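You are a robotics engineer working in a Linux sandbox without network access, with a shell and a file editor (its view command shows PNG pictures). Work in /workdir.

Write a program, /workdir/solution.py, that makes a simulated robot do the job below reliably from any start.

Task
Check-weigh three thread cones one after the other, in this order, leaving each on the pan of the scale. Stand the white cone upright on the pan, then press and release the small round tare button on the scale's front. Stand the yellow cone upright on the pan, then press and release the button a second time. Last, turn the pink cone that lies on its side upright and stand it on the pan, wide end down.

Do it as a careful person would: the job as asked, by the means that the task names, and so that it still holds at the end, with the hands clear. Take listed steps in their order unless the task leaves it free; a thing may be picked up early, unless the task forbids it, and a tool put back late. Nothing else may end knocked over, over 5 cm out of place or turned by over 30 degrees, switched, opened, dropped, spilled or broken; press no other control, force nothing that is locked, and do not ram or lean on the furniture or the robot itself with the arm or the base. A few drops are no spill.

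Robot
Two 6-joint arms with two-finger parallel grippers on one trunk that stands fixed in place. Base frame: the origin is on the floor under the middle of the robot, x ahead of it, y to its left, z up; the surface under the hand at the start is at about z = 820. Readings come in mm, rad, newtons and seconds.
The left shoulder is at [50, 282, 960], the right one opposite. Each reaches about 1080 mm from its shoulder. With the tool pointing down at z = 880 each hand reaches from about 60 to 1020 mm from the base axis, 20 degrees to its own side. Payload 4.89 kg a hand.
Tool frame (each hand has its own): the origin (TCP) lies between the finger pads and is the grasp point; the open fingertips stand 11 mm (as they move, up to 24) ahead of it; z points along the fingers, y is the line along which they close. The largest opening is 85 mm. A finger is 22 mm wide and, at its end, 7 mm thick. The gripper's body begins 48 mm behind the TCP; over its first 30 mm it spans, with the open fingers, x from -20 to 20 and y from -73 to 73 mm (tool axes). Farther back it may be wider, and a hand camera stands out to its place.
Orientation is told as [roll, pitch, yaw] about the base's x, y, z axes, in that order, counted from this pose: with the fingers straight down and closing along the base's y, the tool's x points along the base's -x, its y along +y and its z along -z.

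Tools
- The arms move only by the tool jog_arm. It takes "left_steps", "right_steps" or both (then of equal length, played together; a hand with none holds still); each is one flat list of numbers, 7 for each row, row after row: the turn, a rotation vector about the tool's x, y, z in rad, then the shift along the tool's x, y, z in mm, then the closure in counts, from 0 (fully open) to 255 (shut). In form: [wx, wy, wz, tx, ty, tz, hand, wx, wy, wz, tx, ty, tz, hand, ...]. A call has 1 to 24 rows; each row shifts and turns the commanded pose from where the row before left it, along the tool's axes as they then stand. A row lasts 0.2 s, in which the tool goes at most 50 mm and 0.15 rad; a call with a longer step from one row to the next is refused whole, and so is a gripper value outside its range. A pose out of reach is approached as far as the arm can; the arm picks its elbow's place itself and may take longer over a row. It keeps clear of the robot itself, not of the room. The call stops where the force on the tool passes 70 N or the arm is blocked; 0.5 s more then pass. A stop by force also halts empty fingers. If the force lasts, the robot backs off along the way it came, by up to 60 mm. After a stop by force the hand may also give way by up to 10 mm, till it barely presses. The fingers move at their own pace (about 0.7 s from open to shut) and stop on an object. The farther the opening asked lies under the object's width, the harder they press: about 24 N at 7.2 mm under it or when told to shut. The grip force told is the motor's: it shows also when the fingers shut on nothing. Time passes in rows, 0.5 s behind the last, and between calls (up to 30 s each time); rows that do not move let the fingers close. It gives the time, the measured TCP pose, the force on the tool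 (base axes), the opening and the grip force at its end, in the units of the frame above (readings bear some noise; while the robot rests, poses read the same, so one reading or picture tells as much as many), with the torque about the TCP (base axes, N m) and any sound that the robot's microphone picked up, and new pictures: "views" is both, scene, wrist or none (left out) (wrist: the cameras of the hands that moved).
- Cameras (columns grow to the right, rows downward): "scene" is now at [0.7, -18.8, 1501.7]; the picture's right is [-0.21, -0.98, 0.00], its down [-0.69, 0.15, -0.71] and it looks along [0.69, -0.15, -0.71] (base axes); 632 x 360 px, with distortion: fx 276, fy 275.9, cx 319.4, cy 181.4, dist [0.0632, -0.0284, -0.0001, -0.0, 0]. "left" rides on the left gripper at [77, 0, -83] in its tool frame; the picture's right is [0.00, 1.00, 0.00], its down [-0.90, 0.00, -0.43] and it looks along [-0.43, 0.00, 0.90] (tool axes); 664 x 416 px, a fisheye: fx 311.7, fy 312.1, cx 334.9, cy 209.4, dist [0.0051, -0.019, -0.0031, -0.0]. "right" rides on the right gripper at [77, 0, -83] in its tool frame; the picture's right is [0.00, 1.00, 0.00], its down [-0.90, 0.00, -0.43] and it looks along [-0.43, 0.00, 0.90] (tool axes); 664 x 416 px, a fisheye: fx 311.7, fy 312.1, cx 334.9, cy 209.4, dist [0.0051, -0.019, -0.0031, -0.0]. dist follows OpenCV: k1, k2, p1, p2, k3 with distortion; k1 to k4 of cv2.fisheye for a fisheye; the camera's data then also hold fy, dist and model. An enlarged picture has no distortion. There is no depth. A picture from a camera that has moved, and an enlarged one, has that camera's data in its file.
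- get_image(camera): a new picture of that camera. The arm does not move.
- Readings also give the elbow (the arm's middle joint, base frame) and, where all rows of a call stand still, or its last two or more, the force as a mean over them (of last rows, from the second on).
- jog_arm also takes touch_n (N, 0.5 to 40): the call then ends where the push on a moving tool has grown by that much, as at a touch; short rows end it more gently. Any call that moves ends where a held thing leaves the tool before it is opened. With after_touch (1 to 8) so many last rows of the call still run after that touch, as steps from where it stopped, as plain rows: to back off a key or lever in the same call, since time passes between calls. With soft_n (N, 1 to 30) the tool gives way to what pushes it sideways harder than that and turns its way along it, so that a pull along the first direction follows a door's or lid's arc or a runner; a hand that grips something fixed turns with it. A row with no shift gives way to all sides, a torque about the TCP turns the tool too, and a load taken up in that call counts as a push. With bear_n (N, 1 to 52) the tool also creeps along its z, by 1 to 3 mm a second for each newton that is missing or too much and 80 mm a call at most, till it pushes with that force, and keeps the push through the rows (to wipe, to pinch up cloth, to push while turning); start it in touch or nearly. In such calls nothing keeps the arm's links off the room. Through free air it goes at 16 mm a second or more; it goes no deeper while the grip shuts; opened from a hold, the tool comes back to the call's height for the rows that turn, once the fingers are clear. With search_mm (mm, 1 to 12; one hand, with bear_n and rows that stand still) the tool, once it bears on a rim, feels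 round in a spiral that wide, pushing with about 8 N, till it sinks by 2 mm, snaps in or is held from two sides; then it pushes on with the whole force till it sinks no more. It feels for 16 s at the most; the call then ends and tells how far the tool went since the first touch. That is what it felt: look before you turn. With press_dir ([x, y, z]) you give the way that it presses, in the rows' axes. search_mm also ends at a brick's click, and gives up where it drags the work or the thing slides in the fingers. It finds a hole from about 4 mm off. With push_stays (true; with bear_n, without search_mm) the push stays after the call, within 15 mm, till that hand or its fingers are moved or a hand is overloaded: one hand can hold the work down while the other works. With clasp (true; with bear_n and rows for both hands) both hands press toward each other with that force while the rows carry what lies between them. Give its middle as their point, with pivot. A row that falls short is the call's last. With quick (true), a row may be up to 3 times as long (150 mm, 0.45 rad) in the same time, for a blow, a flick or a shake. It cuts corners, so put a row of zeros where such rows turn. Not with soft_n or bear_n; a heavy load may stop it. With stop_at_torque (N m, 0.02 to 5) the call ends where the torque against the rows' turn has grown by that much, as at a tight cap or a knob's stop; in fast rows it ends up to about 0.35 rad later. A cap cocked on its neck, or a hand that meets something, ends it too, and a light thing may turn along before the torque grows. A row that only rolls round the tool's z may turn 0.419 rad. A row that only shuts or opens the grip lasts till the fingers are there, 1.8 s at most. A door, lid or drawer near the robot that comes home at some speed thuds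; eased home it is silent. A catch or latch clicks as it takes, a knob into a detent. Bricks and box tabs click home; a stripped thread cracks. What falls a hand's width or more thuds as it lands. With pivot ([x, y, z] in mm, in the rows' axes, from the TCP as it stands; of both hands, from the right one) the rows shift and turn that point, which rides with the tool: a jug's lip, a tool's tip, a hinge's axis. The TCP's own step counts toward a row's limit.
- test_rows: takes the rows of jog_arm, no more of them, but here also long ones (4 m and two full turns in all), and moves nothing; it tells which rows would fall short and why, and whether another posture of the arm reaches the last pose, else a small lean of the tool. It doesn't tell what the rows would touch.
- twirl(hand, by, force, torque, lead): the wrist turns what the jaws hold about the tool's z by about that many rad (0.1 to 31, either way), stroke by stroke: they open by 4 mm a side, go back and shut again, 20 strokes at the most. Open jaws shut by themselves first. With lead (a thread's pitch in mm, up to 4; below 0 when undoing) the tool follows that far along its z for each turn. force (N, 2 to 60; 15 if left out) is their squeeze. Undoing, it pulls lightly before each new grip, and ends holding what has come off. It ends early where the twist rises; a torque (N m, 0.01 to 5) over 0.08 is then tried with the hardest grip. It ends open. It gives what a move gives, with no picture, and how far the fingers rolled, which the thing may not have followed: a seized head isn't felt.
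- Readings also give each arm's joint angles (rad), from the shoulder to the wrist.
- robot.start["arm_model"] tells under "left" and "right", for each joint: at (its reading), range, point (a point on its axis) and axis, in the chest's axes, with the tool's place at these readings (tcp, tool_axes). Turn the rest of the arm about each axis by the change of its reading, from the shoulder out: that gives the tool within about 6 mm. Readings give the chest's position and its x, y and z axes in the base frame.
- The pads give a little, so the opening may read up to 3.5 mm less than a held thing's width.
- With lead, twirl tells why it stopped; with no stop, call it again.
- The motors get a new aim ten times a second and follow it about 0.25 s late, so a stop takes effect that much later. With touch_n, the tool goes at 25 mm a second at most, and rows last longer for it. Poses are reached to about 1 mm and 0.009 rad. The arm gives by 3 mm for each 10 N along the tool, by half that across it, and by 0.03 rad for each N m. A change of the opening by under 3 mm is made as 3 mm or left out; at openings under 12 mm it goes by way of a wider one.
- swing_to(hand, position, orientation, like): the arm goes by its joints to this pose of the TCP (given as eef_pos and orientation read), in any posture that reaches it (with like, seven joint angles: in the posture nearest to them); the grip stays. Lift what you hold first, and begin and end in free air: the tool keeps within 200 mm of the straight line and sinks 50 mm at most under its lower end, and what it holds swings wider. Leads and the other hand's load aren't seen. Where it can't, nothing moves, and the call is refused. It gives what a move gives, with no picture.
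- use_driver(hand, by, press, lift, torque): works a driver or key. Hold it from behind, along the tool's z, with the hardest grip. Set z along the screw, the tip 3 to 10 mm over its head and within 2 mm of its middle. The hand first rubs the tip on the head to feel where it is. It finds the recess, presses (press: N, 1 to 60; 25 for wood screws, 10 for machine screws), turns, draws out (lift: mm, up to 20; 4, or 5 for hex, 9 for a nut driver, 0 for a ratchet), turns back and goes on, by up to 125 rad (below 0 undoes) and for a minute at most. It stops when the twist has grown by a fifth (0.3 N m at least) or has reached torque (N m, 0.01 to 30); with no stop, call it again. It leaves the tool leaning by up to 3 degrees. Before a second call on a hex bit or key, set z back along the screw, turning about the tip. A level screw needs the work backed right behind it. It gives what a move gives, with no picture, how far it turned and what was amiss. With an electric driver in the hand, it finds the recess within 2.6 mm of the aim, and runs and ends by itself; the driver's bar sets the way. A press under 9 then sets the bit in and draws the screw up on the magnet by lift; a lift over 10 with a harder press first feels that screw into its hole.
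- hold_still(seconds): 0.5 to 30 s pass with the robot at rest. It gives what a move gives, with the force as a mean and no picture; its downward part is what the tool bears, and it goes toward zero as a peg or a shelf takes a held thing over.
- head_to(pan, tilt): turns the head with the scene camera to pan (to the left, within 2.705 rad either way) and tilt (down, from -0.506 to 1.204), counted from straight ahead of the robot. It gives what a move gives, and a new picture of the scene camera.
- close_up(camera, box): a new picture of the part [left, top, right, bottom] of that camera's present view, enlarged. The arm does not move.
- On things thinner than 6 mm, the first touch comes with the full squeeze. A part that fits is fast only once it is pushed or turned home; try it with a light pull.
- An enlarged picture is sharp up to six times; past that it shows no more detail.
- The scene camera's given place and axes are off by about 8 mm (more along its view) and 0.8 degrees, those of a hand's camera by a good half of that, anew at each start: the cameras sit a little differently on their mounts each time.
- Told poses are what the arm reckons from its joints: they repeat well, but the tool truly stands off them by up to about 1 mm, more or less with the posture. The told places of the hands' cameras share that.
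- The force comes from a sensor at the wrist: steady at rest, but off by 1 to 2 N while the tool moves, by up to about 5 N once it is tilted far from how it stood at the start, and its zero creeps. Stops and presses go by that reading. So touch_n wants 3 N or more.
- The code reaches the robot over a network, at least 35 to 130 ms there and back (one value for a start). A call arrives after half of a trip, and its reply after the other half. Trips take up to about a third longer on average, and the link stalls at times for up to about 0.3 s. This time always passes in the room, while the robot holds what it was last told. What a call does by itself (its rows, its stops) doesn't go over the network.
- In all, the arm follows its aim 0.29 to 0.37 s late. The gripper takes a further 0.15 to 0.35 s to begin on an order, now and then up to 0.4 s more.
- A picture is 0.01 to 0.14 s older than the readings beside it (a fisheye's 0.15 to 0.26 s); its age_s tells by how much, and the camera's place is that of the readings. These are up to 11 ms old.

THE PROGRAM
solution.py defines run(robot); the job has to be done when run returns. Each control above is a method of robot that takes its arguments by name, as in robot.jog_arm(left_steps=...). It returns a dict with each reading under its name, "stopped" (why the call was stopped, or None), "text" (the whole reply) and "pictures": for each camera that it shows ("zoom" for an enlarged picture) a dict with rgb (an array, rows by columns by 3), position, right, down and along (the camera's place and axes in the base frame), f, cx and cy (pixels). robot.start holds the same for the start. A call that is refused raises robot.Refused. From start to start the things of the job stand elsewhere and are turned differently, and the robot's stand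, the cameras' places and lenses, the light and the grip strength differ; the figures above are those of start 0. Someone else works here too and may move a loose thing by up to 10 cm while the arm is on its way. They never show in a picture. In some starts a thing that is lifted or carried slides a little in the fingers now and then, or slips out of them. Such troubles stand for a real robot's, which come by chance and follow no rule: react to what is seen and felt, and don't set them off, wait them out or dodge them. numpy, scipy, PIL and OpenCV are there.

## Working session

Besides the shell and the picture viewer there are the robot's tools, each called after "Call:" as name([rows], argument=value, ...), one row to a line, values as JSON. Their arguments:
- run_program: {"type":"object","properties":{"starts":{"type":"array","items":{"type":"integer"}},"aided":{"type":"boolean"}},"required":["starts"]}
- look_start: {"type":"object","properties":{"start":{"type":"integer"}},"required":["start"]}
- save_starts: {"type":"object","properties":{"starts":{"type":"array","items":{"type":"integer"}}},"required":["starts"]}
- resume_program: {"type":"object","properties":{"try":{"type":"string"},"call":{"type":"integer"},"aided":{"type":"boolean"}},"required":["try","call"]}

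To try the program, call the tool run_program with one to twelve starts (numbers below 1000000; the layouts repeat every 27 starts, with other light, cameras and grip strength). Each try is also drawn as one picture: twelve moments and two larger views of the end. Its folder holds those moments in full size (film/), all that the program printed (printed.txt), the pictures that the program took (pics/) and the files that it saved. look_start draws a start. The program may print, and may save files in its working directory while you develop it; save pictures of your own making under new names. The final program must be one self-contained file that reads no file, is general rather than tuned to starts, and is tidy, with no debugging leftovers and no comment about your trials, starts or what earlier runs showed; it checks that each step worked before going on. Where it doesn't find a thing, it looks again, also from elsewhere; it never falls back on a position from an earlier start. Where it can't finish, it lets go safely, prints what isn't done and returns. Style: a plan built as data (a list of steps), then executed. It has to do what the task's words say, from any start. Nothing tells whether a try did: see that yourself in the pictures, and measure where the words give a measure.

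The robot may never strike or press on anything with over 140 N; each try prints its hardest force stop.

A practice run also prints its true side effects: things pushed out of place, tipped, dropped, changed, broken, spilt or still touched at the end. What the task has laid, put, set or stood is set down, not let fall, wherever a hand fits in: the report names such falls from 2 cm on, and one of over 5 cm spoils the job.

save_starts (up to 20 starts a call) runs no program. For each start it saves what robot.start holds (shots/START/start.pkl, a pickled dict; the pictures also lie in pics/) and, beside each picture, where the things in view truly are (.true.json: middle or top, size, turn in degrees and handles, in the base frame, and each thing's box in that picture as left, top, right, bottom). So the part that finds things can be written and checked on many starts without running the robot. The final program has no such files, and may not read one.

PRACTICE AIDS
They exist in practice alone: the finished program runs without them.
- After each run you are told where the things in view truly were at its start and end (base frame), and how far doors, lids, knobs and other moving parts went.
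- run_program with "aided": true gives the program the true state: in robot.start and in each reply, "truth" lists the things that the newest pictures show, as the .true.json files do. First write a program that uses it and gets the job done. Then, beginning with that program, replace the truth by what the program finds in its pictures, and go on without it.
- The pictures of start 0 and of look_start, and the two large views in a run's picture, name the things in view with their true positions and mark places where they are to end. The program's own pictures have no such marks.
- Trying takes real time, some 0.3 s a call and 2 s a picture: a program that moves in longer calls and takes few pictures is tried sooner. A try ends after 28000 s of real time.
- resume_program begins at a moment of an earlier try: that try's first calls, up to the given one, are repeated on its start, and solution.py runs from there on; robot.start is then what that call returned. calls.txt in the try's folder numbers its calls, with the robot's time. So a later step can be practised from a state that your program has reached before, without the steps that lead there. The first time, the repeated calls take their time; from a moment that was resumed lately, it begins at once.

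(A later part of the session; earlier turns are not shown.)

```bash
cd /workdir; grep -v "^[0-9]* jog_arm.*\[\] $" runs/006_start5/dev.txt | cut -c1-230 | head -120
```

```text
3 head_to 8.0 l [419.5, 420.4, 1170.1] [0.0, -0.002, -0.002] w 76.4 F [0.1, 0.0, 0.3] ['scene'] 
   > spot_display [ 948.  184. 1195.]
   > spot_scale Scale(pan=array([808.21, 170.48, 925.  ]), yaw=np.float64(0.003933804753332618))
   > spot_cones ('white', [([390.5, 155.0, 874.0], 'up', 0.77), ([390.7, 155.0, 874.0], 'up', 0.75), ([396.1, 158.1, 840.5], -158, 0.75)])
   > spot_cones ('yellow', [([356.3, 32.2, 874.0], 'up', 0.79), ([361.5, 31.3, 840.5], 9, 0.57), ([356.1, 30.9, 840.5], -173, 0.53)])
   > spot_cones ('pink', [([341.9, -164.3, 840.5], -115, 0.87), ([342.0, -163.8, 840.5], 67, 0.73), ([345.5, -144.4, 874.0], 'up', 0.56)])
6 jog_arm 14.3 l [579.0, 109.8, 997.2] [0.0, -0.531, 0.002] w 76.4 F [1.1, -0.9, 0.2] ['left'] 
   > spot_scale Scale(pan=array([802.23, 165.85, 925.  ]), yaw=np.float64(0.014025761456647273))
10 jog_arm 19.5 l [572.4, 102.2, 997.7] [0.504, -0.185, -1.229] w 76.4 F [0.6, -0.9, 0.4] ['left'] 
13 jog_arm 23.7 l [602.7, 103.1, 946.4] [0.002, -0.541, 0.009] w 76.4 F [0.6, -0.9, 0.4] ['left'] 
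16 jog_arm 27.9 l [573.7, 103.3, 998.0] [-0.499, -0.185, 1.26] w 76.4 F [0.8, -1.2, 0.5] ['left'] 
19 jog_arm 32.1 l [542.0, 101.8, 1048.8] [-0.007, -0.535, 0.021] w 76.4 F [0.9, -0.6, 0.0] ['left'] 
22 jog_arm 35.0 l [598.4, 103.0, 1056.2] [0.005, -0.002, 0.009] w 76.4 F [-0.4, -0.1, 0.2] ['left'] 
   > fit_mount (array([3.71, 3.83, 1.63]), array([ 0.02, -0.51, -0.09]), array([646.37, 109.07, 885.35]), [array([636.78, 112.59, 886.  ]), array([638.27, 103.86, 886.  ]), array([650.59, 103.39, 886.  ]), array([639.86, 102.51, 8
PRINT done: find the scale
25 jog_arm 38.4 l [391.3, 154.9, 1064.7] [0.002, 0.0, -0.353] w 76.4 F [0.5, -0.1, 0.5] ['left'] 
   > spot_cones ('white', [([383.8, 152.2, 874.0], 'up', 0.77), ([383.8, 152.2, 874.0], 'up', 0.63), ([491.3, 81.6, 840.5], 3, 0.6)])
29 jog_arm 42.0 l [383.1, 151.9, 960.5] [0.002, 0.002, -0.368] w 76.4 F [-0.2, 0.1, 0.7] ['left'] 
   > spot_cones ('white', [([385.4, 151.9, 874.0], 'up', 0.79), ([385.5, 151.8, 874.0], 'up', 0.62), ([397.3, 150.7, 840.5], -9, 0.61)])
32 jog_arm 50.9 l [491.5, 188.9, 1052.8] [0.0, 0.002, -0.248] w 30.0 F [0.0, -0.5, 0.1] [] ['heard: thud', 'stopped in row 11 (left hand): the held thing left the tool; the commanded pose is now the measured one']
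33 hold_still 53.0 l [491.5, 188.9, 1052.8] [0.001, 0.0, -0.248] w 0.0 F [0.0, -0.5, 0.1] [] 
PRINT white cone: the cone slipped out
38 jog_arm 58.3 l [491.1, 188.6, 1064.5] [0.002, 0.0, -0.22] w 62.0 F [0.2, 0.4, 0.5] ['left'] 
   > spot_cones ('white', [([433.1, 169.6, 874.0], 'up', 0.75), ([433.0, 169.7, 874.0], 'up', 0.69), ([502.3, 9.1, 840.5], -9, 0.58)])
41 jog_arm 61.7 l [433.4, 169.7, 1065.2] [0.0, 0.002, -0.283] w 62.0 F [0.3, -0.1, 0.1] ['left'] 
   > spot_cones ('white', [([432.1, 169.4, 874.0], 'up', 0.77), ([496.0, 7.8, 840.5], -8, 0.59), ([496.6, 81.7, 840.5], 4, 0.59)])
45 jog_arm 65.8 l [431.9, 169.5, 960.1] [0.0, 0.002, -0.291] w 76.0 F [0.5, 0.2, 0.6] ['left'] 
   > spot_cones ('white', [([433.7, 169.4, 874.0], 'up', 0.8), ([445.6, 169.3, 840.5], -4, 0.61), ([433.8, 169.3, 874.0], 'up', 0.61)])
48 jog_arm 73.5 l [467.2, 180.6, 1052.4] [-0.002, 0.002, -0.262] w 0.0 F [-0.2, -0.5, 0.5] [] ['heard: thud', 'stopped in row 8 (left hand): the held thing left the tool; the commanded pose is now the measured one']
49 hold_still 75.5 l [467.4, 180.6, 1052.2] [0.0, 0.0, -0.262] w 0.0 F [0.0, 0.0, 0.2] [] 
PRINT white cone: the cone slipped out
54 jog_arm 80.9 l [467.2, 180.3, 1065.1] [0.0, 0.0, -0.244] w 62.4 F [0.0, -0.1, 0.7] ['left'] 
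   > spot_cones ('white', [([430.6, 168.6, 874.0], 'up', 0.76), ([430.6, 168.4, 874.0], 'up', 0.66), ([499.6, 8.4, 840.5], -8, 0.58)])
58 jog_arm 85.1 l [430.2, 168.5, 960.1] [0.0, 0.0, -0.291] w 76.4 F [0.1, -0.1, 0.8] ['left'] 
   > spot_cones ('white', [([431.7, 168.2, 874.0], 'up', 0.8), ([443.9, 167.8, 840.5], -3, 0.61), ([490.0, 83.9, 840.5], 3, 0.59)])
61 jog_arm 93.0 l [431.0, 168.3, 1040.5] [-0.004, 0.002, -0.292] w 4.1 F [-0.4, 0.0, 0.2] [] ['stopped in row 6 (left hand): the held thing left the tool; the commanded pose is now the measured one']
62 hold_still 95.0 l [431.1, 168.3, 1040.4] [-0.004, 0.003, -0.292] w 0.0 F [0.1, -0.1, -0.3] [] 
PRINT white cone: the cone slipped out
67 jog_arm 100.4 l [431.3, 168.3, 1065.5] [-0.004, 0.003, -0.292] w 61.6 F [0.4, 0.2, 0.5] ['left'] 
   > spot_cones ('white', [([429.3, 168.6, 874.0], 'up', 0.76), ([496.0, 82.1, 840.5], 3, 0.59), ([443.5, 163.3, 840.5], -22, 0.58)])
71 jog_arm 104.2 l [429.2, 168.9, 959.8] [0.005, -0.003, -0.298] w 76.9 F [0.0, 0.1, 0.7] ['left'] 
   > spot_cones ('white', [([431.2, 168.1, 874.0], 'up', 0.81), ([431.2, 168.1, 874.0], 'up', 0.67), ([443.4, 167.8, 840.5], -2, 0.61)])
75 jog_arm 113.8 l [544.6, 208.1, 1052.0] [-0.005, 0.003, -0.189] w 40.0 F [0.0, 0.0, -0.6] ['left'] 
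   > spot_scale None
77 jog_arm 117.6 l [760.7, 86.9, 1052.0] [0.003, 0.002, -0.18] w 40.0 F [0.1, 0.0, -0.8] ['left'] 
   > spot_held (Cone(centre=array([-0.17, -0.  , 28.97]), axis=array([-0.03,  0.  , -1.  ]), score=0.0), Cone(centre=array([-0.17, -0.  , 21.7 ]), axis=array([-0.,  0., -1.]), score=0.0))
78 jog_arm 122.5 l [762.5, 85.4, 1004.8] [0.005, -0.007, -0.189] w 40.0 F [0.1, 0.1, 0.9] [] ["stopped in row 19 (left hand): the force on the tool changed by as much as was asked; the commanded pose now lies on the row's line, as
83 jog_arm 128.1 l [763.0, 85.5, 1119.3] [-0.007, 0.003, -0.272] w 62.4 F [0.4, -0.3, 0.3] ['left'] 
   > spot_cones ('white', [([760.4, 85.3, 979.0], 'up', 0.75), ([760.5, 85.0, 945.5], 163, 0.55), ([773.8, 81.1, 945.5], -17, 0.48)])
PRINT done: stand the white cone on the pan
85 jog_arm 134.2 l [580.0, 108.5, 997.2] [0.0, -0.54, 0.012] w 0.0 F [0.4, -0.9, 0.5] ['left'] 
   > spot_scale Scale(pan=array([808.16, 171.44, 925.  ]), yaw=np.float64(0.015353320555346273))
88 jog_arm 141.4 l [621.1, 108.9, 925.3] [0.002, -0.537, 0.012] w 0.0 F [0.7, -0.9, 0.5] [] ['heard: click']
90 hold_still 144.2 l [579.3, 107.8, 997.5] [0.002, -0.537, 0.012] w 0.0 F [1.1, -1.0, 0.1] [] 
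91 head_to 145.6 l [579.3, 107.8, 997.5] [0.002, -0.537, 0.012] w 0.0 F [1.1, -1.2, 0.3] ['scene'] 
   > shows_zero True
PRINT done: press and release the tare button
95 jog_arm 149.8 l [356.5, 32.1, 1066.3] [-0.003, -0.002, -0.639] w 76.4 F [0.4, 0.2, 0.5] ['left'] 
   > spot_cones ('yellow', [([349.9, 29.0, 874.0], 'up', 0.83), ([360.6, 18.0, 840.5], -43, 0.45), ([345.7, 31.4, 840.5], 137, 0.45)])
99 jog_arm 152.8 l [349.6, 28.6, 960.1] [-0.002, 0.002, -0.658] w 76.4 F [-0.1, -0.3, 1.0] ['left'] 
   > spot_cones ('yellow', [([349.8, 29.0, 874.0], 'up', 0.87), ([363.5, 25.6, 840.5], -10, 0.55), ([357.9, 27.9, 840.5], 170, 0.45)])
103 jog_arm 163.3 l [541.6, 208.2, 1053.4] [0.007, -0.005, -0.183] w 40.7 F [-0.1, -0.3, -0.1] ['left'] 
   > spot_scale None
105 jog_arm 166.7 l [757.7, 170.7, 1053.1] [-0.003, 0.0, -0.183] w 40.7 F [-0.1, -0.1, -0.8] ['left'] 
   > spot_held (Cone(centre=array([-0.8 ,  0.  , 21.73]), axis=array([ 0.04,  0.  , -1.  ]), score=0.0), Cone(centre=array([-0.08,  0.  , 22.1 ]), axis=array([ 0., -0., -1.]), score=0.0))
106 jog_arm 171.2 l [756.1, 171.3, 1001.4] [-0.005, 0.0, -0.183] w 40.7 F [0.0, 0.2, 1.2] [] ["stopped in row 18 (left hand): the force on the tool changed by as much as was asked; the commanded pose now lies on the row's line, as
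111 jog_arm 176.5 l [756.2, 170.8, 1118.8] [0.005, 0.003, -0.164] w 62.0 F [0.1, 0.0, 0.4] ['left'] 
   > spot_cones ('yellow', [([755.9, 171.6, 979.0], 'up', 0.75), ([755.7, 170.4, 945.5], 170, 0.49), ([771.3, 167.5, 945.5], -10, 0.45)])
PRINT done: stand the yellow cone on the pan
113 jog_arm 180.9 l [578.7, 107.9, 998.3] [-0.002, -0.532, 0.018] w 0.0 F [0.5, -0.9, 0.7] ['left'] 
   > spot_scale Scale(pan=array([808.27, 171.81, 925.  ]), yaw=np.float64(0.01659927630749289))
116 jog_arm 188.0 l [620.7, 108.5, 924.8] [0.002, -0.537, 0.016] w 0.0 F [0.7, -1.1, 0.4] [] ['heard: click']
118 hold_still 190.8 l [579.6, 108.2, 998.9] [-0.002, -0.531, 0.017] w 0.0 F [1.4, -1.0, 0.5] [] 
119 head_to 191.8 l [579.6, 108.2, 998.9] [-0.002, -0.531, 0.017] w 0.0 F [1.6, -0.9, 0.6] ['scene'] 
   > shows_zero True
PRINT done: press and release the tare button a second time
123 jog_arm 196.3 l [341.0, -163.6, 1064.9] [0.0, -0.003, -0.916] w 76.0 F [0.2, 0.3, 0.3] ['left'] 
   > spot_cones ('pink', [([336.6, -170.6, 840.5], -115, 0.94), ([337.2, -169.3, 840.5], 55, 0.74), ([345.6, -153.4, 874.0], 'up', 0.45)])
124 test left hand would fall short: row 3, 4, 5, 6, 7, 8 (row 3: the arm would meet the other arm; short by 4.0 mm and 0.087 rad; no clear posture reaches the
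125 test left hand would fall short: row 3, 4, 5, 6, 7, 8, 9 (row 3: the arm would meet the other arm; short by 5.0 mm and 0.244 rad; no clear posture reaches 
126 test left hand would fall short: row 4, 5, 6, 7, 8 (row 4: the arm would meet the other arm; short by 15.0 mm and 0.436 rad; another posture of the arm rea
127 test left hand would fall short: row 3, 4, 5, 6, 7, 8, 9 (row 3: the arm would meet the other arm; short by 3.0 mm and 0.14 rad; another posture of the arm
128 test left hand would fall short: row 3, 4, 5, 6, 7, 8 (row 3: the arm would meet the other arm; short by 6.0 mm and 0.14 rad; no clear posture reaches the 
129 test left hand would fall short: row 3, 4, 5, 6, 7, 8, 9 (row 3: the arm would meet the other arm; short by 8.0 mm and 0.332 rad; no clear posture reaches 
130 test left hand would fall short: row 3, 4, 5, 6, 7 (row 3: the arm would meet the other arm; short by 12.0 mm and 0.384 rad; another posture of the arm rea
131 test left hand would fall short: row 4, 5, 6, 7, 8, 9 (row 4: the arm would meet the other arm; short by 9.0 mm and 0.541 rad; another posture of the arm r
135 jog_arm 201.6 l [338.2, -167.2, 932.7] [-0.002, -0.075, -1.998] w 76.0 F [-0.4, 0.1, 0.9] ['left'] 
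   > spot_cones ('pink', [([336.0, -171.4, 840.5], -115, 0.93), ([336.4, -170.1, 840.5], 75, 0.66), ([339.0, -159.8, 874.0], 'up', 0.51)])
138 jog_arm 210.3 l [346.4, -102.1, 979.4] [-0.005, -0.075, -1.647] w 14.4 F [-0.2, -0.4, 0.6] [] ['heard: thud', 'stopped in row 9 (left hand): the held thing left the tool; the commanded pose is now the measured one']
139 hold_still 212.4 l [346.4, -101.9, 979.5] [-0.005, -0.073, -1.647] w 0.0 F [-0.2, -0.1, 0.4] [] 
PRINT pink cone: the cone slipped out
144 jog_arm 219.3 l [346.4, -101.0, 1064.9] [0.0, -0.004, -0.845] w 61.6 F [0.4, 0.0, 0.7] ['left'] 
   > spot_cones ('pink', [([340.4, -139.1, 840.5], -109, 0.93), ([341.6, -135.7, 840.5], 78, 0.73), ([347.2, -121.0, 874.0], 'up', 0.46)])
147 jog_arm 221.8 l [340.5, -139.1, 1064.8] [-0.004, 0.002, -0.89] w 61.6 F [0.4, 0.3, 0.5] ['left'] 
   > spot_cones ('pink', [([340.5, -139.3, 840.5], -109, 0.94), ([340.9, -137.6, 840.5], 78, 0.75), ([349.1, -121.0, 874.0], 'up', 0.44)])
148 test left hand would fall short: row 3, 4, 5, 6, 7 (row 3: the arm would meet the other arm; short by 12.0 mm and 0.367 rad; another posture of the arm rea
149 test left hand would fall short: row 3, 4, 5, 6, 7, 8, 9 (row 3: the arm would meet the other arm; short by 2.0 mm and 0.14 rad; another posture of the arm
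150 test left hand would fall short: row 3, 4, 5, 6, 7 (row 3: the arm would meet the other arm; short by 8.0 mm and 0.279 rad; another posture of the arm reac
151 test left hand would fall short: row 4, 5, 6, 7, 8, 9 (row 4: the arm would meet the other arm; short by 8.0 mm and 0.559 rad; another posture of the arm r
152 test left hand would fall short: row 4, 5, 6, 7, 8 (row 4: the arm would meet the other arm; short by 14.0 mm and 0.401 rad; no clear posture reaches the l
153 test left hand would fall short: row 3, 4, 5, 6, 7, 8, 9 (row 3: the arm would meet the other arm; short by 5.0 mm and 0.227 rad; no clear posture reaches 
154 test left hand would fall short: row 3, 4, 5, 6 (row 3: the arm would meet the other arm; short by 5.0 mm and 0.192 rad; another posture of the arm reaches
155 test left hand would fall short: row 4, 5, 6, 7, 8, 9 (row 4: the arm would meet the other arm; short by 5.0 mm and 0.384 rad; another posture of the arm r
159 jog_arm 227.4 l [342.0, -135.9, 932.6] [0.0, -0.069, -1.901] w 76.9 F [0.0, -0.2, 1.0] ['left'] 
   > spot_cones ('pink', [([340.3, -139.8, 840.5], -109, 0.94), ([342.2, -135.1, 840.5], 62, 0.66), ([341.5, -127.2, 874.0], 'up', 0.51)])
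163 jog_arm 242.7 l [384.8, 152.3, 847.6] [-0.005, -0.072, -0.367] w 41.2 F [0.4, -0.3, 0.9] [] ["stopped in row 19 (left hand): the force on the tool changed by as much as was asked; the commanded pose now lies on the row's line,
168 jog_arm 248.4 l [382.5, 151.7, 1064.7] [0.005, -0.004, -0.366] w 62.4 F [0.0, 0.1, 0.7] ['left'] 
   > spot_cones ('pink', [([381.0, 152.9, 840.5], -22, 0.94), ([378.5, 153.6, 840.5], 167, 0.73), ([366.2, 159.6, 874.0], 'up', 0.43)])
172 jog_arm 253.2 l [414.8, 140.2, 921.3] [-0.002, 0.628, -0.377] w 76.4 F [-0.1, 0.7, 0.6] ['left'] 
   > spot_cones ('pink', [([381.4, 153.3, 840.5], -21, 0.95), ([380.6, 153.7, 840.5], 167, 0.74), ([355.8, 163.5, 874.0], 'up', 0.5)])
176 jog_arm 265.3 l [543.3, 206.5, 1031.4] [0.011, -1.016, -0.19] w 43.3 F [1.0, -1.7, -1.1] ['left'] 
   > spot_scale None
178 jog_arm 268.7 l [754.8, 259.3, 1031.0] [-0.004, -1.018, -0.188] w 43.3 F [0.6, -1.7, -0.7] ['left'] 
   > spot_held (Cone(centre=array([-5.11, -0.  , 10.61]), axis=array([-0.86,  0.  , -0.5 ]), score=0.0), Cone(centre=array([-3.74,  0.  ,  6.18]), axis=array([-0.85,  0.  , -0.53]), score=0.0))
180 jog_arm 274.2 l [751.8, 261.2, 980.7] [-0.002, -1.017, -0.182] w 43.3 F [1.9, -1.3, 0.7] [] ["stopped in row 19 (left hand): the force on the tool changed by as much as was asked; the commanded pose now lies on the row's line,
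185 jog_arm 281.7 l [758.6, 259.6, 1119.3] [0.002, 0.002, -0.037] w 62.4 F [0.1, 0.3, 0.6] ['left'] 
   > spot_cones ('pink', [([758.1, 259.3, 979.0], 'up', 0.84), ([757.3, 259.7, 945.5], 174, 0.51), ([771.1, 251.9, 945.5], -31, 0.46)])
PRINT done: stand the pink cone on the pan, wide end down
188 jog_arm 285.1 l [760.9, 85.7, 1119.5] [-0.001, -0.002, -0.276] w 62.4 F [0.2, 0.2, 0.7] ['left'] 
   > spot_cones ('white', [([760.2, 85.9, 979.0], 'up', 0.79), ([760.7, 85.2, 945.5], 163, 0.56), ([632.3, 29.9, 840.5], -13, 0.48)])
```

View /workdir/runs/006_start5/film.png

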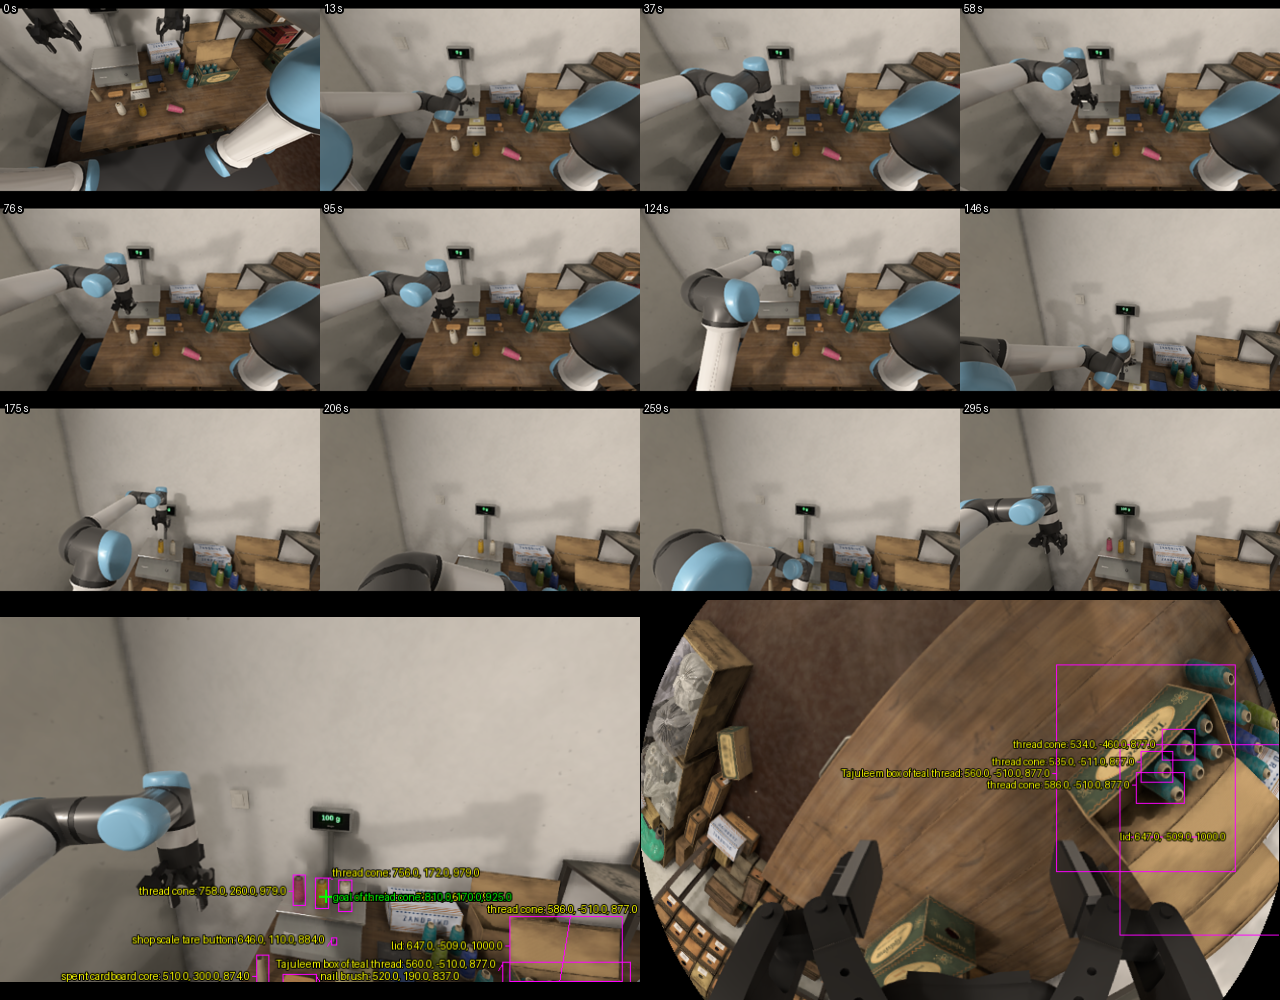

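```bash
cd /workdir && wc -l src/*.py && cat build.sh && cat src/p1_head.py src/p2_vision.py
```

```text
   42 src/dev_tail.py
  177 src/p1_head.py
  253 src/p2_vision.py
  125 src/p3_arm.py
  394 src/p4_job.py
  991 total
cat src/p1_head.py src/p2_vision.py src/p3_arm.py src/p4_job.py > core.py
if [ "$1" = final ]; then cp core.py solution.py; else cat core.py src/dev_tail.py $2 > solution.py; fi
python3 -c "import solution"
"""Check-weigh three thread cones on a shop scale.

The job is the list PLAN.  Things are found by fitting their known shapes to the
pictures; every step is checked, and tried again after a slip or a surprise.
Lengths are in mm, angles in rad, places in the robot's base frame.
"""
from dataclasses import dataclass
from itertools import islice

import cv2
import numpy as np
from scipy.optimize import least_squares, minimize
from scipy.spatial.transform import Rotation

PLAN = [
    ("find_scale", (), "find the scale"),
    ("stand", ("white",), "stand the white cone on the pan"),
    ("tare", (), "press and release the tare button"),
    ("stand", ("yellow",), "stand the yellow cone on the pan"),
    ("tare", (), "press and release the tare button a second time"),
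    ("stand", ("pink",), "stand the pink cone on the pan, wide end down"),
    ("check", (), "leave all three cones standing on the pan, hands clear"),
]

BENCH_Z = 820.0
UP = np.array([0.0, 0.0, 1.0])
DOWNWARD = np.diag([-1.0, 1.0, -1.0])

# A cone's parts, each as circles: (height over the wide end, radius).
FLANGE = ((0.0, 21.5), (10.0, 18.0))
THREAD = tuple(np.linspace((11.0, 24.0), (97.5, 17.7), 5))
TIP = ((97.5, 9.7), (108.0, 9.5))
CONE_LENGTH = 108.0
TAPER = 0.073
LYING_HEIGHT = 20.5

# The scale in its own axes: origin in the middle of the pan's top, x to its back.
PAN_HEIGHT = 105.0
PAN_HALF = np.array([116.0, 160.0])
BUTTON = np.array([-164.0, -60.0, -39.0])
BUTTON_AXIS = np.array([0.51, 0.0, -0.86])
DISPLAY = np.array([135.0, 0.0, 270.0])
# The outline of its front, each edge as: from, to, points on it, the way out of the body.
BODY_EDGES = (((-200, -140, -105), (-200, 140, -105), 40, (-1, 0, 0)),
              ((-195, -145, -60), (-135, -145, -25), 10, (0, -1, 0)),
              ((-195, 145, -60), (-135, 145, -25), 10, (0, 1, 0)))
# Its bulk as boxes (low corner, high corner): body with pan, front in two steps, display.
SCALE_BOXES = np.array([((-116, -160, -105), (160, 160, 0)), ((-160, -145, -105), (0, 145, -14)),
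                        ((-200, -145, -105), (0, 145, -38)), ((105, -100, 0), (165, 100, 320))], float)
SLOTS = {"white": (-50, -85), "yellow": (-50, 0), "pink": (-45, 88)}
SPARE_SLOTS = ((-65, 110), (-65, -110), (-65, 45), (-65, -45), (25, 90), (25, 0), (25, -90))

TRAVEL_Z = BENCH_Z + PAN_HEIGHT + CONE_LENGTH + 32
GRIP_HEIGHT = 76.0
OPEN, AJAR, SHUT = 76.0, 62.0, 0.0
SHUT_TIPS = 23.0
SEEN = 0.58
ATTEMPTS = 12


class Mishap(Exception):
    """Something went wrong that another try may mend."""


class GiveUp(Exception):
    """A step cannot be done."""


# ---------------------------------------------------------------- geometry

def unit(v):
    return np.asarray(v, float) / np.linalg.norm(v)


def level(heading):
    return np.array([np.cos(heading), np.sin(heading), 0.0])


def heading_of(v):
    return np.arctan2(v[1], v[0])


def wrap(angle):
    return (angle + np.pi) % (2 * np.pi) - np.pi


def turn(rotvec):
    return Rotation.from_rotvec(rotvec).as_matrix()


def gap(a, b):
    return float(np.linalg.norm(np.asarray(a) - b))


@dataclass
class Cone:
    """A cone's middle, its axis toward the narrow end, and how well a picture bore it out."""
    centre: np.ndarray
    axis: np.ndarray
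    score: float = 0.0

    @property
    def upright(self):
        return self.axis[2] > 0.95

    def at(self, height):
        return self.centre + self.axis * (height - CONE_LENGTH / 2)

    def outline(self, part):
        """Points on the circles of one of its parts."""
        x, y, z = self.axis
        u = unit([-y, x, 0.0] if abs(z) < 0.9 else [0.0, -z, y])
        a = np.linspace(0, 2 * np.pi, 24, endpoint=False)[:, None]
        circle = np.cos(a) * u + np.sin(a) * np.cross(self.axis, u)
        return np.vstack([self.at(height) + radius * circle for height, radius in part])


def resting_cone(surface_z, x, y, heading=None):
    """A cone that stands there or, given a heading, lies with its narrow end that way."""
    if heading is None:
        return Cone(np.array([x, y, surface_z + CONE_LENGTH / 2]), UP)
    return Cone(np.array([x, y, surface_z + LYING_HEIGHT]), unit(level(heading) - TAPER * UP))


@dataclass
class Scale:
    pan: np.ndarray
    yaw: float

    @classmethod
    def from_button(cls, button, yaw):
        return cls(button - turn(yaw * UP) @ BUTTON, yaw)

    def to_base(self, local):
        return self.pan + np.asarray(local, float) @ turn(self.yaw * UP).T

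    def to_local(self, points):
        return (points - self.pan) @ turn(self.yaw * UP)

    def over_pan(self, points, margin=0.0):
        return np.all(np.abs(self.to_local(points)[..., :2]) < PAN_HALF - margin, axis=-1)


@dataclass
class Pose:
    """The tool's place, and its axes as columns."""
    position: np.ndarray
    axes: np.ndarray

    def shifted(self, offset):
        return Pose(self.position + offset, self.axes)

    def back(self, distance):
        return self.shifted(-distance * self.axes[:, 2])

    def at_height(self, z):
        return self.shifted((z - self.position[2]) * UP)

    def raised(self):
        """At least at the height where the hand and its camera pass over everything."""
        lean = np.hypot(*self.axes[:2, 2])
        return self.at_height(max(self.position[2], TRAVEL_Z + 25 * lean))

    def take(self, cone):
        """A cone in the tool's axes."""
        return Cone((cone.centre - self.position) @ self.axes, cone.axis @ self.axes)

    def give(self, held):
        """A cone given in the tool's axes, in the base frame."""
        return Cone(self.position + self.axes @ held.centre, self.axes @ held.axis)


def tool_axes(yaw, lean=0.0):
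    """Fingers down, leaning toward the heading yaw and closing across it."""
    return turn(yaw * UP) @ turn([0, -lean, 0]) @ DOWNWARD


# ---------------------------------------------------------------- pictures

def ramp(x, low, high):
    return np.clip((x - low) / (high - low), 0, 1)


def blur(image, sigma):
    return cv2.GaussianBlur(image, (0, 0), sigma)


def log_colours(rgb, sigma):
    """Log of red over green, log of blue over green, and log brightness."""
    r, g, b = cv2.split(np.log(blur(rgb.astype(np.float32), sigma) + 6))
    return r - g, b - g, (r + g + b) / 3


def colour_cast(rgb):
    """The tint that a camera gives to grey things, read off the walls and the scale."""
    red, blue, light = log_colours(rgb, 1.0)
    tints = np.stack([red, blue], -1)[(light > np.log(70)) & (rgb.max(-1) < 245)]
    cast = np.zeros(2)
    for radius in (0.2, 0.12, 0.08):
        near = tints[np.linalg.norm(tints - cast, axis=1) < radius]
        if len(near):
            cast = np.median(near, axis=0)
    return cast


def camera_place(picture, mount):
    """A camera's place and axes (as rows), corrected by a shift and a turn in its own axes."""
    axes = np.array([picture["right"], picture["down"], picture["along"]], float)
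    return picture["position"] + mount[:3] @ axes, turn(mount[3:]) @ axes


class View:
    """One picture with its camera."""

    def __init__(self, picture, cast, mount=np.zeros(6)):
        self.data = picture
        self.eye, self.axes = camera_place(picture, mount)
        red, blue, self.light = log_colours(picture["rgb"], 1.0)
        self.red, self.blue = red - np.float32(cast[0]), blue - np.float32(cast[1])

    def project(self, points):
        d = self.data
        x, y, z = np.moveaxis((points - self.eye) @ self.axes.T, -1, 0)
        k = d.get("dist", np.zeros(4))
        off = np.hypot(x, y) + 1e-9
        angle = np.minimum(np.arctan2(off, z), 1.4)
        if d.get("model") == "fisheye":
            radius = angle * np.polyval([k[3], k[2], k[1], k[0], 1], angle ** 2)
        else:
            radius = np.tan(angle) * np.polyval([k[1], k[0], 1], np.minimum(np.tan(angle) ** 2, 2.5))
        return np.stack([d["cx"] + d["f"] * radius * x / off,
                         d["cy"] + d.get("fy", d["f"]) * radius * y / off], -1)

    def sample(self, layer, points):
        """A layer's values where a grid of points appears; 0 outside the picture."""
        return cv2.remap(layer, self.project(points).astype(np.float32), None, cv2.INTER_LINEAR)

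    def onto(self, point, z):
        """Where the line of sight through a point meets the height z."""
        return self.eye + (point - self.eye) * (z - self.eye[2]) / (point[2] - self.eye[2])

    def thread(self, colour):
        """Maps of how much each pixel looks like thread of that colour, from 0 to 1."""
        red, blue = self.red, self.blue
        if colour == "pink":
            maps = [ramp(red, 0.25, 0.45) * ramp(blue, -0.12, 0.12)]
        elif colour == "yellow":
            maps = [ramp(blue, -0.38, -0.62) * ramp(red, 0.02, 0.12) * ramp(red + 0.4 * blue, 0.16, 0.06)]
        else:
            # White thread is far less warm than wood, and a little warmer than steel or card.
            pale = (ramp(red - blue, 0.27, 0.17) * ramp(np.abs(red + blue + 0.03), 0.2, 0.12)
                    * ramp(self.light, np.log(40), np.log(60)))
            maps = [pale * ramp(red - blue, -0.16, -0.08), pale * ramp(red - blue, 0.02, 0.07)]
        return [(m * ramp(self.light, np.log(14), np.log(24))).astype(np.float32) for m in maps]

    def glow(self):
        """How much each pixel looks like the display's green light."""
        return ramp(-np.maximum(self.red, self.blue), 0.15, 0.35) * ramp(self.light, np.log(50), np.log(100))


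def grid(middle, half, step):
    """Points on a level square around a place; rows run along x."""
    span = np.arange(-half, half + 1e-6, step)
    return middle + np.stack(np.meshgrid(span, span, [0.0], indexing="ij"), -1)[:, :, 0]


def peaks(response, floor, count, apart):
    """The strongest local maxima of an image, as (row, column)."""
    top = (response >= cv2.dilate(response, np.ones((apart, apart), np.uint8))) & (response > floor)
    return sorted(zip(*np.nonzero(top)), key=lambda at: -response[at])[:count]


def climb(score, start, steps):
    """The best parameters near a start, and their score."""
    start, steps = np.asarray(start, float), np.asarray(steps, float)
    simplex = np.vstack([np.zeros(len(start)), np.eye(len(start))])
    found = minimize(lambda p: -score(start + p * steps), simplex[0], method="Nelder-Mead",
                     options=dict(initial_simplex=simplex, xatol=0.03, fatol=1e-3, maxfev=250))
    return start + found.x * steps, -found.fun


def cone_score(view, like, cone):
    """Thread colour inside the cone's silhouette less thread colour just around it."""
    hulls = [view.project(cone.outline(THREAD))]
    for part, end, way in ((TIP, THREAD[-1][0], 1), (FLANGE, THREAD[0][0], -1)):
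        if way * (view.eye - cone.at(end)) @ cone.axis > 0:
            hulls.append(view.project(cone.outline(part)))
    rim = max(2, int(round(6 * view.data["f"] / gap(cone.centre, view.eye))))
    left, top = np.maximum(hulls[0].min(0) - rim - 1, 0).astype(int)
    right, bottom = np.maximum(hulls[0].max(0) + rim + 2, 0).astype(int)
    window = like[top:bottom, left:right]
    if window.size < 50:
        return 0.0
    inside = np.zeros(window.shape, np.uint8)
    for hull, value in zip(hulls, (1, 0, 0)):
        corners = cv2.convexHull(np.round((hull - [left, top]) * 16).astype(np.int32))
        cv2.fillConvexPoly(inside, corners, value, shift=4)
    around = cv2.dilate(inside, cv2.getStructuringElement(cv2.MORPH_ELLIPSE, (2 * rim + 1,) * 2)) - inside
    shown = inside.sum() / max(cv2.contourArea(cv2.convexHull(hulls[0].astype(np.float32))), 1)
    return (cv2.mean(window, inside)[0] - cv2.mean(window, around)[0]) * min(1.0, shown / 0.55)


def fit_cone(view, like, make, start, steps):
    """Fit a cone, made from some parameters by make, to a picture."""
    best, score = climb(lambda p: cone_score(view, like, make(*p)), start, steps)
    cone = make(*best)
    cone.score = score
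    return cone


def fit_resting(view, like, surface_z, seen_at):
    """A standing cone and one lying either way round, each fitted along a line of sight."""
    def make(*p):
        return resting_cone(surface_z, *p)

    x, y, _ = view.onto(seen_at, surface_z + CONE_LENGTH / 2)
    fits = [fit_cone(view, like, make, [x, y], [8, 8])]
    x, y, _ = view.onto(seen_at, surface_z + LYING_HEIGHT)
    way = max(np.arange(0, np.pi, np.pi / 12), key=lambda h: cone_score(view, like, make(x, y, h)))
    return fits + [fit_cone(view, like, make, [x, y, h], [8, 8, 0.2]) for h in (way, way + np.pi)]


def spot_cones(view, colour, scale, middle, half):
    """Cones of that colour at rest on the bench or the pan around a place, best fit first."""
    found = []
    for like in view.thread(colour):
        for z, on_pan in ((BENCH_Z, False), (BENCH_Z + PAN_HEIGHT, True)):
            points = grid(np.array([middle[0], middle[1], z + 35]), half, 4.0)
            flat = view.sample(like, points)
            response = (blur(flat, 3) - blur(flat, 10)) * (scale.over_pan(points, -20 * on_pan) == on_pan)
            for at in peaks(response, 0.12, 4, 13):
                found += [cone for cone in fit_resting(view, like, z, points[at])
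                          if scale.over_pan(cone.centre) == on_pan]
    return sorted(found, key=lambda cone: -cone.score)


def spot_held(view, colour, pose, held):
    """How a cone sits between the pads, where it can only slide and swing; None if unclear."""
    def make(x, z, swing):
        return pose.give(Cone(np.array([x, 0.0, z]), turn([0, swing, 0]) @ held.axis))

    fits = [fit_cone(view, like, make, [held.centre[0], held.centre[2], swing], [5, 5, 0.1])
            for like in view.thread(colour) for swing in (0.0, 0.3, -0.3)]
    best = max(fits, key=lambda cone: cone.score)
    return pose.take(best) if best.score > SEEN else None


def spot_display(view):
    """Roughly where the scale's lit display is, or None."""
    points = grid(np.array([700.0, 0.0, BENCH_Z + PAN_HEIGHT + DISPLAY[2]]), 700, 4.0)
    lit = peaks(blur(view.sample(view.glow(), points), 5), 0.04, 1, 9)
    return points[lit[0]] if lit else None


def spot_buttons(view, middle, half):
    """Small dark discs on plain grey at the button's height, best first."""
    points = grid(np.array([middle[0], middle[1], BENCH_Z + PAN_HEIGHT + BUTTON[2]]), half, 1.0)
    light = view.sample(view.light, points)
    tint = view.sample(np.hypot(view.red, view.blue), points)
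    radius = np.hypot(*np.mgrid[-24:25, -24:25])

    def mean(layer, low, high):
        ring = ((radius >= low) & (radius <= high)).astype(np.float32)
        return cv2.filter2D(layer, -1, ring / ring.sum())

    around = mean(light, 14, 24)
    spread = np.sqrt(np.maximum(mean(light ** 2, 14, 24) - around ** 2, 0))
    response = around - mean(light, 3, 8.5) - 1.2 * spread - 3 * mean(tint, 0, 24)
    return [disc_middle(view, points[at]) for at in peaks(response, 0.05, 6, 21)]


def disc_middle(view, near):
    """The middle of the dark disc at a place."""
    points = grid(near, 20, 0.25)
    light = view.sample(view.light, points)
    dark = (light < np.median(light) - 0.25).astype(np.uint8)
    blobs, _ = cv2.findContours(dark, cv2.RETR_EXTERNAL, cv2.CHAIN_APPROX_NONE)
    for hull in map(cv2.convexHull, blobs):
        m = cv2.moments(hull)
        if 120 < m["m00"] * 0.25 ** 2 < 450:
            return points[0, 0] + 0.25 * np.array([m["m01"], m["m10"], 0]) / m["m00"]
    return near


def spot_scale(view, middle, half):
    """The scale whose button lies around a place, turned so that its grey body fits; or None."""
    grey = ramp(np.hypot(view.red, view.blue), 0.2, 0.07).astype(np.float32)
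    edges = np.vstack([np.linspace(a, b, count) for a, b, count, _ in BODY_EDGES])
    outward = np.vstack([np.tile(way, (count, 1)) for _, _, count, way in BODY_EDGES])
    band = outward * np.array([2.0, 5.0, 8.0, 12.0])[:, None, None]

    def outline_score(button, yaw, dx=0.0, dy=0.0):
        scale = Scale.from_button(button + [dx, dy, 0], yaw)
        inside, outside = (view.sample(grey, scale.to_base(edges + way * band)) for way in (-1, 1))
        return float((inside - outside).mean())

    fits = []
    for button in spot_buttons(view, middle, half):
        yaw = max(np.radians(np.arange(-70, 71, 2)), key=lambda a: outline_score(button, a))
        (yaw, dx, dy), score = climb(lambda p: outline_score(button, *p), [yaw, 0, 0], [0.03, 3, 3])
        if score > 0.4 and np.hypot(dx, dy) < 15:
            fits.append((score, Scale.from_button(button, yaw)))
    return max(fits, key=lambda fit: fit[0])[1] if fits else None


def shows_zero(view):
    """Whether the display reads a bare "0 g", which is short; None if no text is seen."""
    rows, columns = np.nonzero(view.glow() > 0.5)
    if len(rows) < 100:
        return None
    width, height = (np.ptp(np.percentile(v, [0.5, 99.5])) for v in (columns, rows))
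    return bool(width < 1.8 * height)


def fit_mount(sightings, button):
    """How a hand camera sits off its told place, from (picture, seen place) of the button."""
    told = [camera_place(picture, np.zeros(6)) for picture, _ in sightings]
    rays = [unit(axes @ (seen - eye)) for (eye, axes), (_, seen) in zip(told, sightings)]

    def misses(p):
        out = [p[:3] / 5, p[3:6] / 0.01, [p[8] / 1.5]]
        for (picture, _), ray in zip(sightings, rays):
            eye, axes = camera_place(picture, p[:6])
            out.append(np.cross(axes @ (button + p[6:] - eye), ray) / 0.7)
        return np.concatenate(out)

    fit = least_squares(misses, np.zeros(9), loss="soft_l1", x_scale=[1] * 3 + [0.01] * 3 + [1] * 3)
    return fit.x[:6], button + fit.x[6:]
```

```bash
cd /workdir && cat src/p3_arm.py src/dev_tail.py
```

```text
# ---------------------------------------------------------------- arms

class Arm:
    """One arm with its gripper and its hand camera."""

    def __init__(self, robot, side):
        self.robot, self.side, self.reading = robot, side, robot.start
        self.sign = 1 if side == "left" else -1
        self.base = np.add(robot.start["chest position"], robot.start["arm_model"][side]["point"][0])
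        self.cast = colour_cast(robot.start["pictures"][side]["rgb"])
        self.mount, self.calibrated = np.zeros(6), False
        self.opening, self.holding = OPEN, False

    @property
    def pose(self):
        angles = self.reading[f"{self.side}_orientation"]
        return Pose(np.array(self.reading[f"{self.side}_eef_pos"], float),
                    Rotation.from_euler("xyz", angles).as_matrix() @ DOWNWARD)

    @property
    def width(self):
        return self.reading[f"{self.side}_gripper_width"]

    @property
    def rest(self):
        """Where the hand waits, out of the head's view and the other arm's way."""
        heading = 0.0 if self.side == "left" else -0.8
        return Pose(self.base + 360 * level(heading), tool_axes(heading)).at_height(BENCH_Z + 350)

    def ahead(self, point):
        """The heading of the arm's plane when its wrist is over a point."""
        reach = (point - self.base)[:2]
        return heading_of(reach) + self.sign * np.arcsin(min(1.0, 133 / np.linalg.norm(reach)))

    def between(self, start, path, step, swing):
        """Poses along a path, which turns the way round that the wrist's roll allows."""
        def angles(pose):
            roll, pitch, yaw = Rotation.from_matrix(pose.axes @ DOWNWARD).as_euler("xyz")
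            ahead = self.ahead(pose.back(240).position)
            return np.array([roll, pitch, ahead + wrap(yaw - ahead)])

        poses = []
        for a, b in zip([start, *path], path):
            first, last = angles(a), angles(b)
            count = int(max(gap(a.position, b.position) / step, gap(first, last) / swing)) + 1
            for t in np.linspace(0, 1, count + 1)[1:]:
                axes = Rotation.from_euler("xyz", first + t * (last - first)).as_matrix() @ DOWNWARD
                poses.append(Pose(a.position + t * (b.position - a.position), axes))
        return poses

    def rows(self, poses):
        closure = int(np.clip(round(255 * (1 - self.opening / 85.0)), 0, 255))
        return [[*Rotation.from_matrix(a.axes.T @ b.axes).as_rotvec().tolist(),
                 *((b.position - a.position) @ a.axes).tolist(), closure]
                for a, b in zip([self.pose, *poses], poses)]

    def send(self, control, rows, **options):
        return control(**{f"{self.side}_steps": [value for row in rows for value in row]}, **options)

    def reaches(self, path):
        """Whether the arm can follow a path from where it is."""
        for step in (120, 200, 400, 4000):
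            poses = self.between(self.pose, path, step, step / 200)
            if len(poses) <= 24:
                break
        try:
            return "fall short" not in self.send(self.robot.test_rows, self.rows(poses))["text"]
        except self.robot.Refused:
            return False

    def jog(self, rows, **options):
        """Play rows; tell whether a touch ended them, and raise at any other stop."""
        for first in range(0, len(rows), 24):
            self.reading = self.send(self.robot.jog_arm, rows[first:first + 24], **options)
            stop = self.reading["stopped"] or ""
            if self.holding and ("left the tool" in stop or self.width < 12):
                self.wait(1.5)
                self.holding = self.width >= 12
                raise Mishap("the cone slid in the fingers" if self.holding else "the cone slipped out")
            if "as was asked" in stop:
                return True
            if stop:
                raise Mishap(stop)
        return False

    def move(self, *path, step=40, **options):
        touched = self.jog(self.rows(self.between(self.pose, path, step, 0.12)), **options)
        if not touched and gap(self.pose.position, path[-1].position) > 6:
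            raise Mishap(f"the {self.side} hand fell short of its aim")
        return touched

    def way_to(self, pose):
        """A path that goes up, over everything and down."""
        return [self.pose.raised(), pose.raised(), pose]

    def travel(self, pose):
        if gap(self.pose.position, pose.position) > 3 or gap(self.pose.axes, pose.axes) > 0.05:
            self.move(*self.way_to(pose))

    def wait(self, seconds):
        self.reading = self.robot.hold_still(seconds=seconds)

    def grip(self, opening):
        self.opening, self.holding = opening, False
        self.jog(self.rows([self.pose]))

    def look(self):
        self.jog(self.rows([self.pose] * 2), views="wrist")
        return View(self.reading["pictures"][self.side], self.cast, self.mount)

    def bulk(self, pose, opening):
        """The fingers, gripper, camera and wrist at a pose, as balls: middles and radii."""
        y = opening / 2
        balls = [(0, 0, -90, 42), (0, 0, -140, 42), (0, 0, -190, 45), (0, 0, -242, 60),
                 (77, 0, -83, 28), (45, 0, -105, 25)]
        for side in (-1, 1):
            balls += [(0, side * (y + 3), 8, 10), (0, side * (y + 9), -14, 12),
                      (0, side * (y + 12), -38, 16), (0, side * (y / 2 + 32), -62, 20)]
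        balls = np.array(balls, float)
        middles = pose.position + balls[:, :3] @ pose.axes.T
        across = level(self.ahead(middles[3]) + np.pi / 2)
        wrist = middles[3] + 100 * unit(np.cross(across, pose.axes[:, 2]))
        return np.vstack([middles, wrist, wrist + 130 * self.sign * across]), np.r_[balls[:, 3], 58, 58]




# ---- dev harness
_run = run
def run(robot):
    import pickle, traceback, builtins
    log = []; out = open('dev.txt', 'w')
    g = globals()
    def say(*a): print(*a, file=out, flush=True)
    def both(*a): builtins.print(*a); say('PRINT', *a)
    g['print'] = lambda *a, **k: builtins.print(*a, **k) if k else both(*a)
    np.set_printoptions(precision=2, suppress=True, linewidth=200)
    class P:
        start = robot.start; Refused = robot.Refused
        def __getattr__(s, n):
            def f(**k):
                r = getattr(robot, n)(**k); log.append((n, k, r))
                if n == 'test_rows':
                    if 'short' in r['text']: say(len(log), 'test', r['text'][:150])
                elif 'time_s' in r:
                    h = 'right' if 'right_steps' in k else 'left'
                    ex = [l for l in r['text'].split('\n') if 'reach' in l or 'heard' in l or 'stopped' in l]
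                    say(len(log), n, r['time_s'], h[0], r[h + '_eef_pos'], r[h + '_orientation'], 'w', r[h + '_gripper_width'], 'F', r[h + '_contact_force'], list(r['pictures']), str(ex)[:150] if ex else '')
                return r
            return f
    def trace(name, show):
        fn = g[name]
        def w(*a, **k):
            r = fn(*a, **k); say('   >', name, show(r, a)); return r
        g[name] = w
    if not g.get('_traced'):
        g['_traced'] = True
        trace('spot_cones', lambda r, a: (a[1], [(c.centre.round(1).tolist(), 'up' if c.upright else round(float(np.degrees(heading_of(c.axis)))), round(float(c.score), 2)) for c in r[:3]]))
        trace('spot_held', lambda r, a: (r, a[3]))
        trace('spot_scale', lambda r, a: r); trace('spot_display', lambda r, a: r); trace('shows_zero', lambda r, a: r)
        trace('fit_mount', lambda r, a: (r[0][:3], np.degrees(r[0][3:]), r[1], [s for _, s in a[0]]))
    try:
        (g.get('dev_run') or _run)(P())
    except Exception:
        both(traceback.format_exc())
    finally:
        pickle.dump((robot.start, log), open('log.pkl', 'wb'))
```

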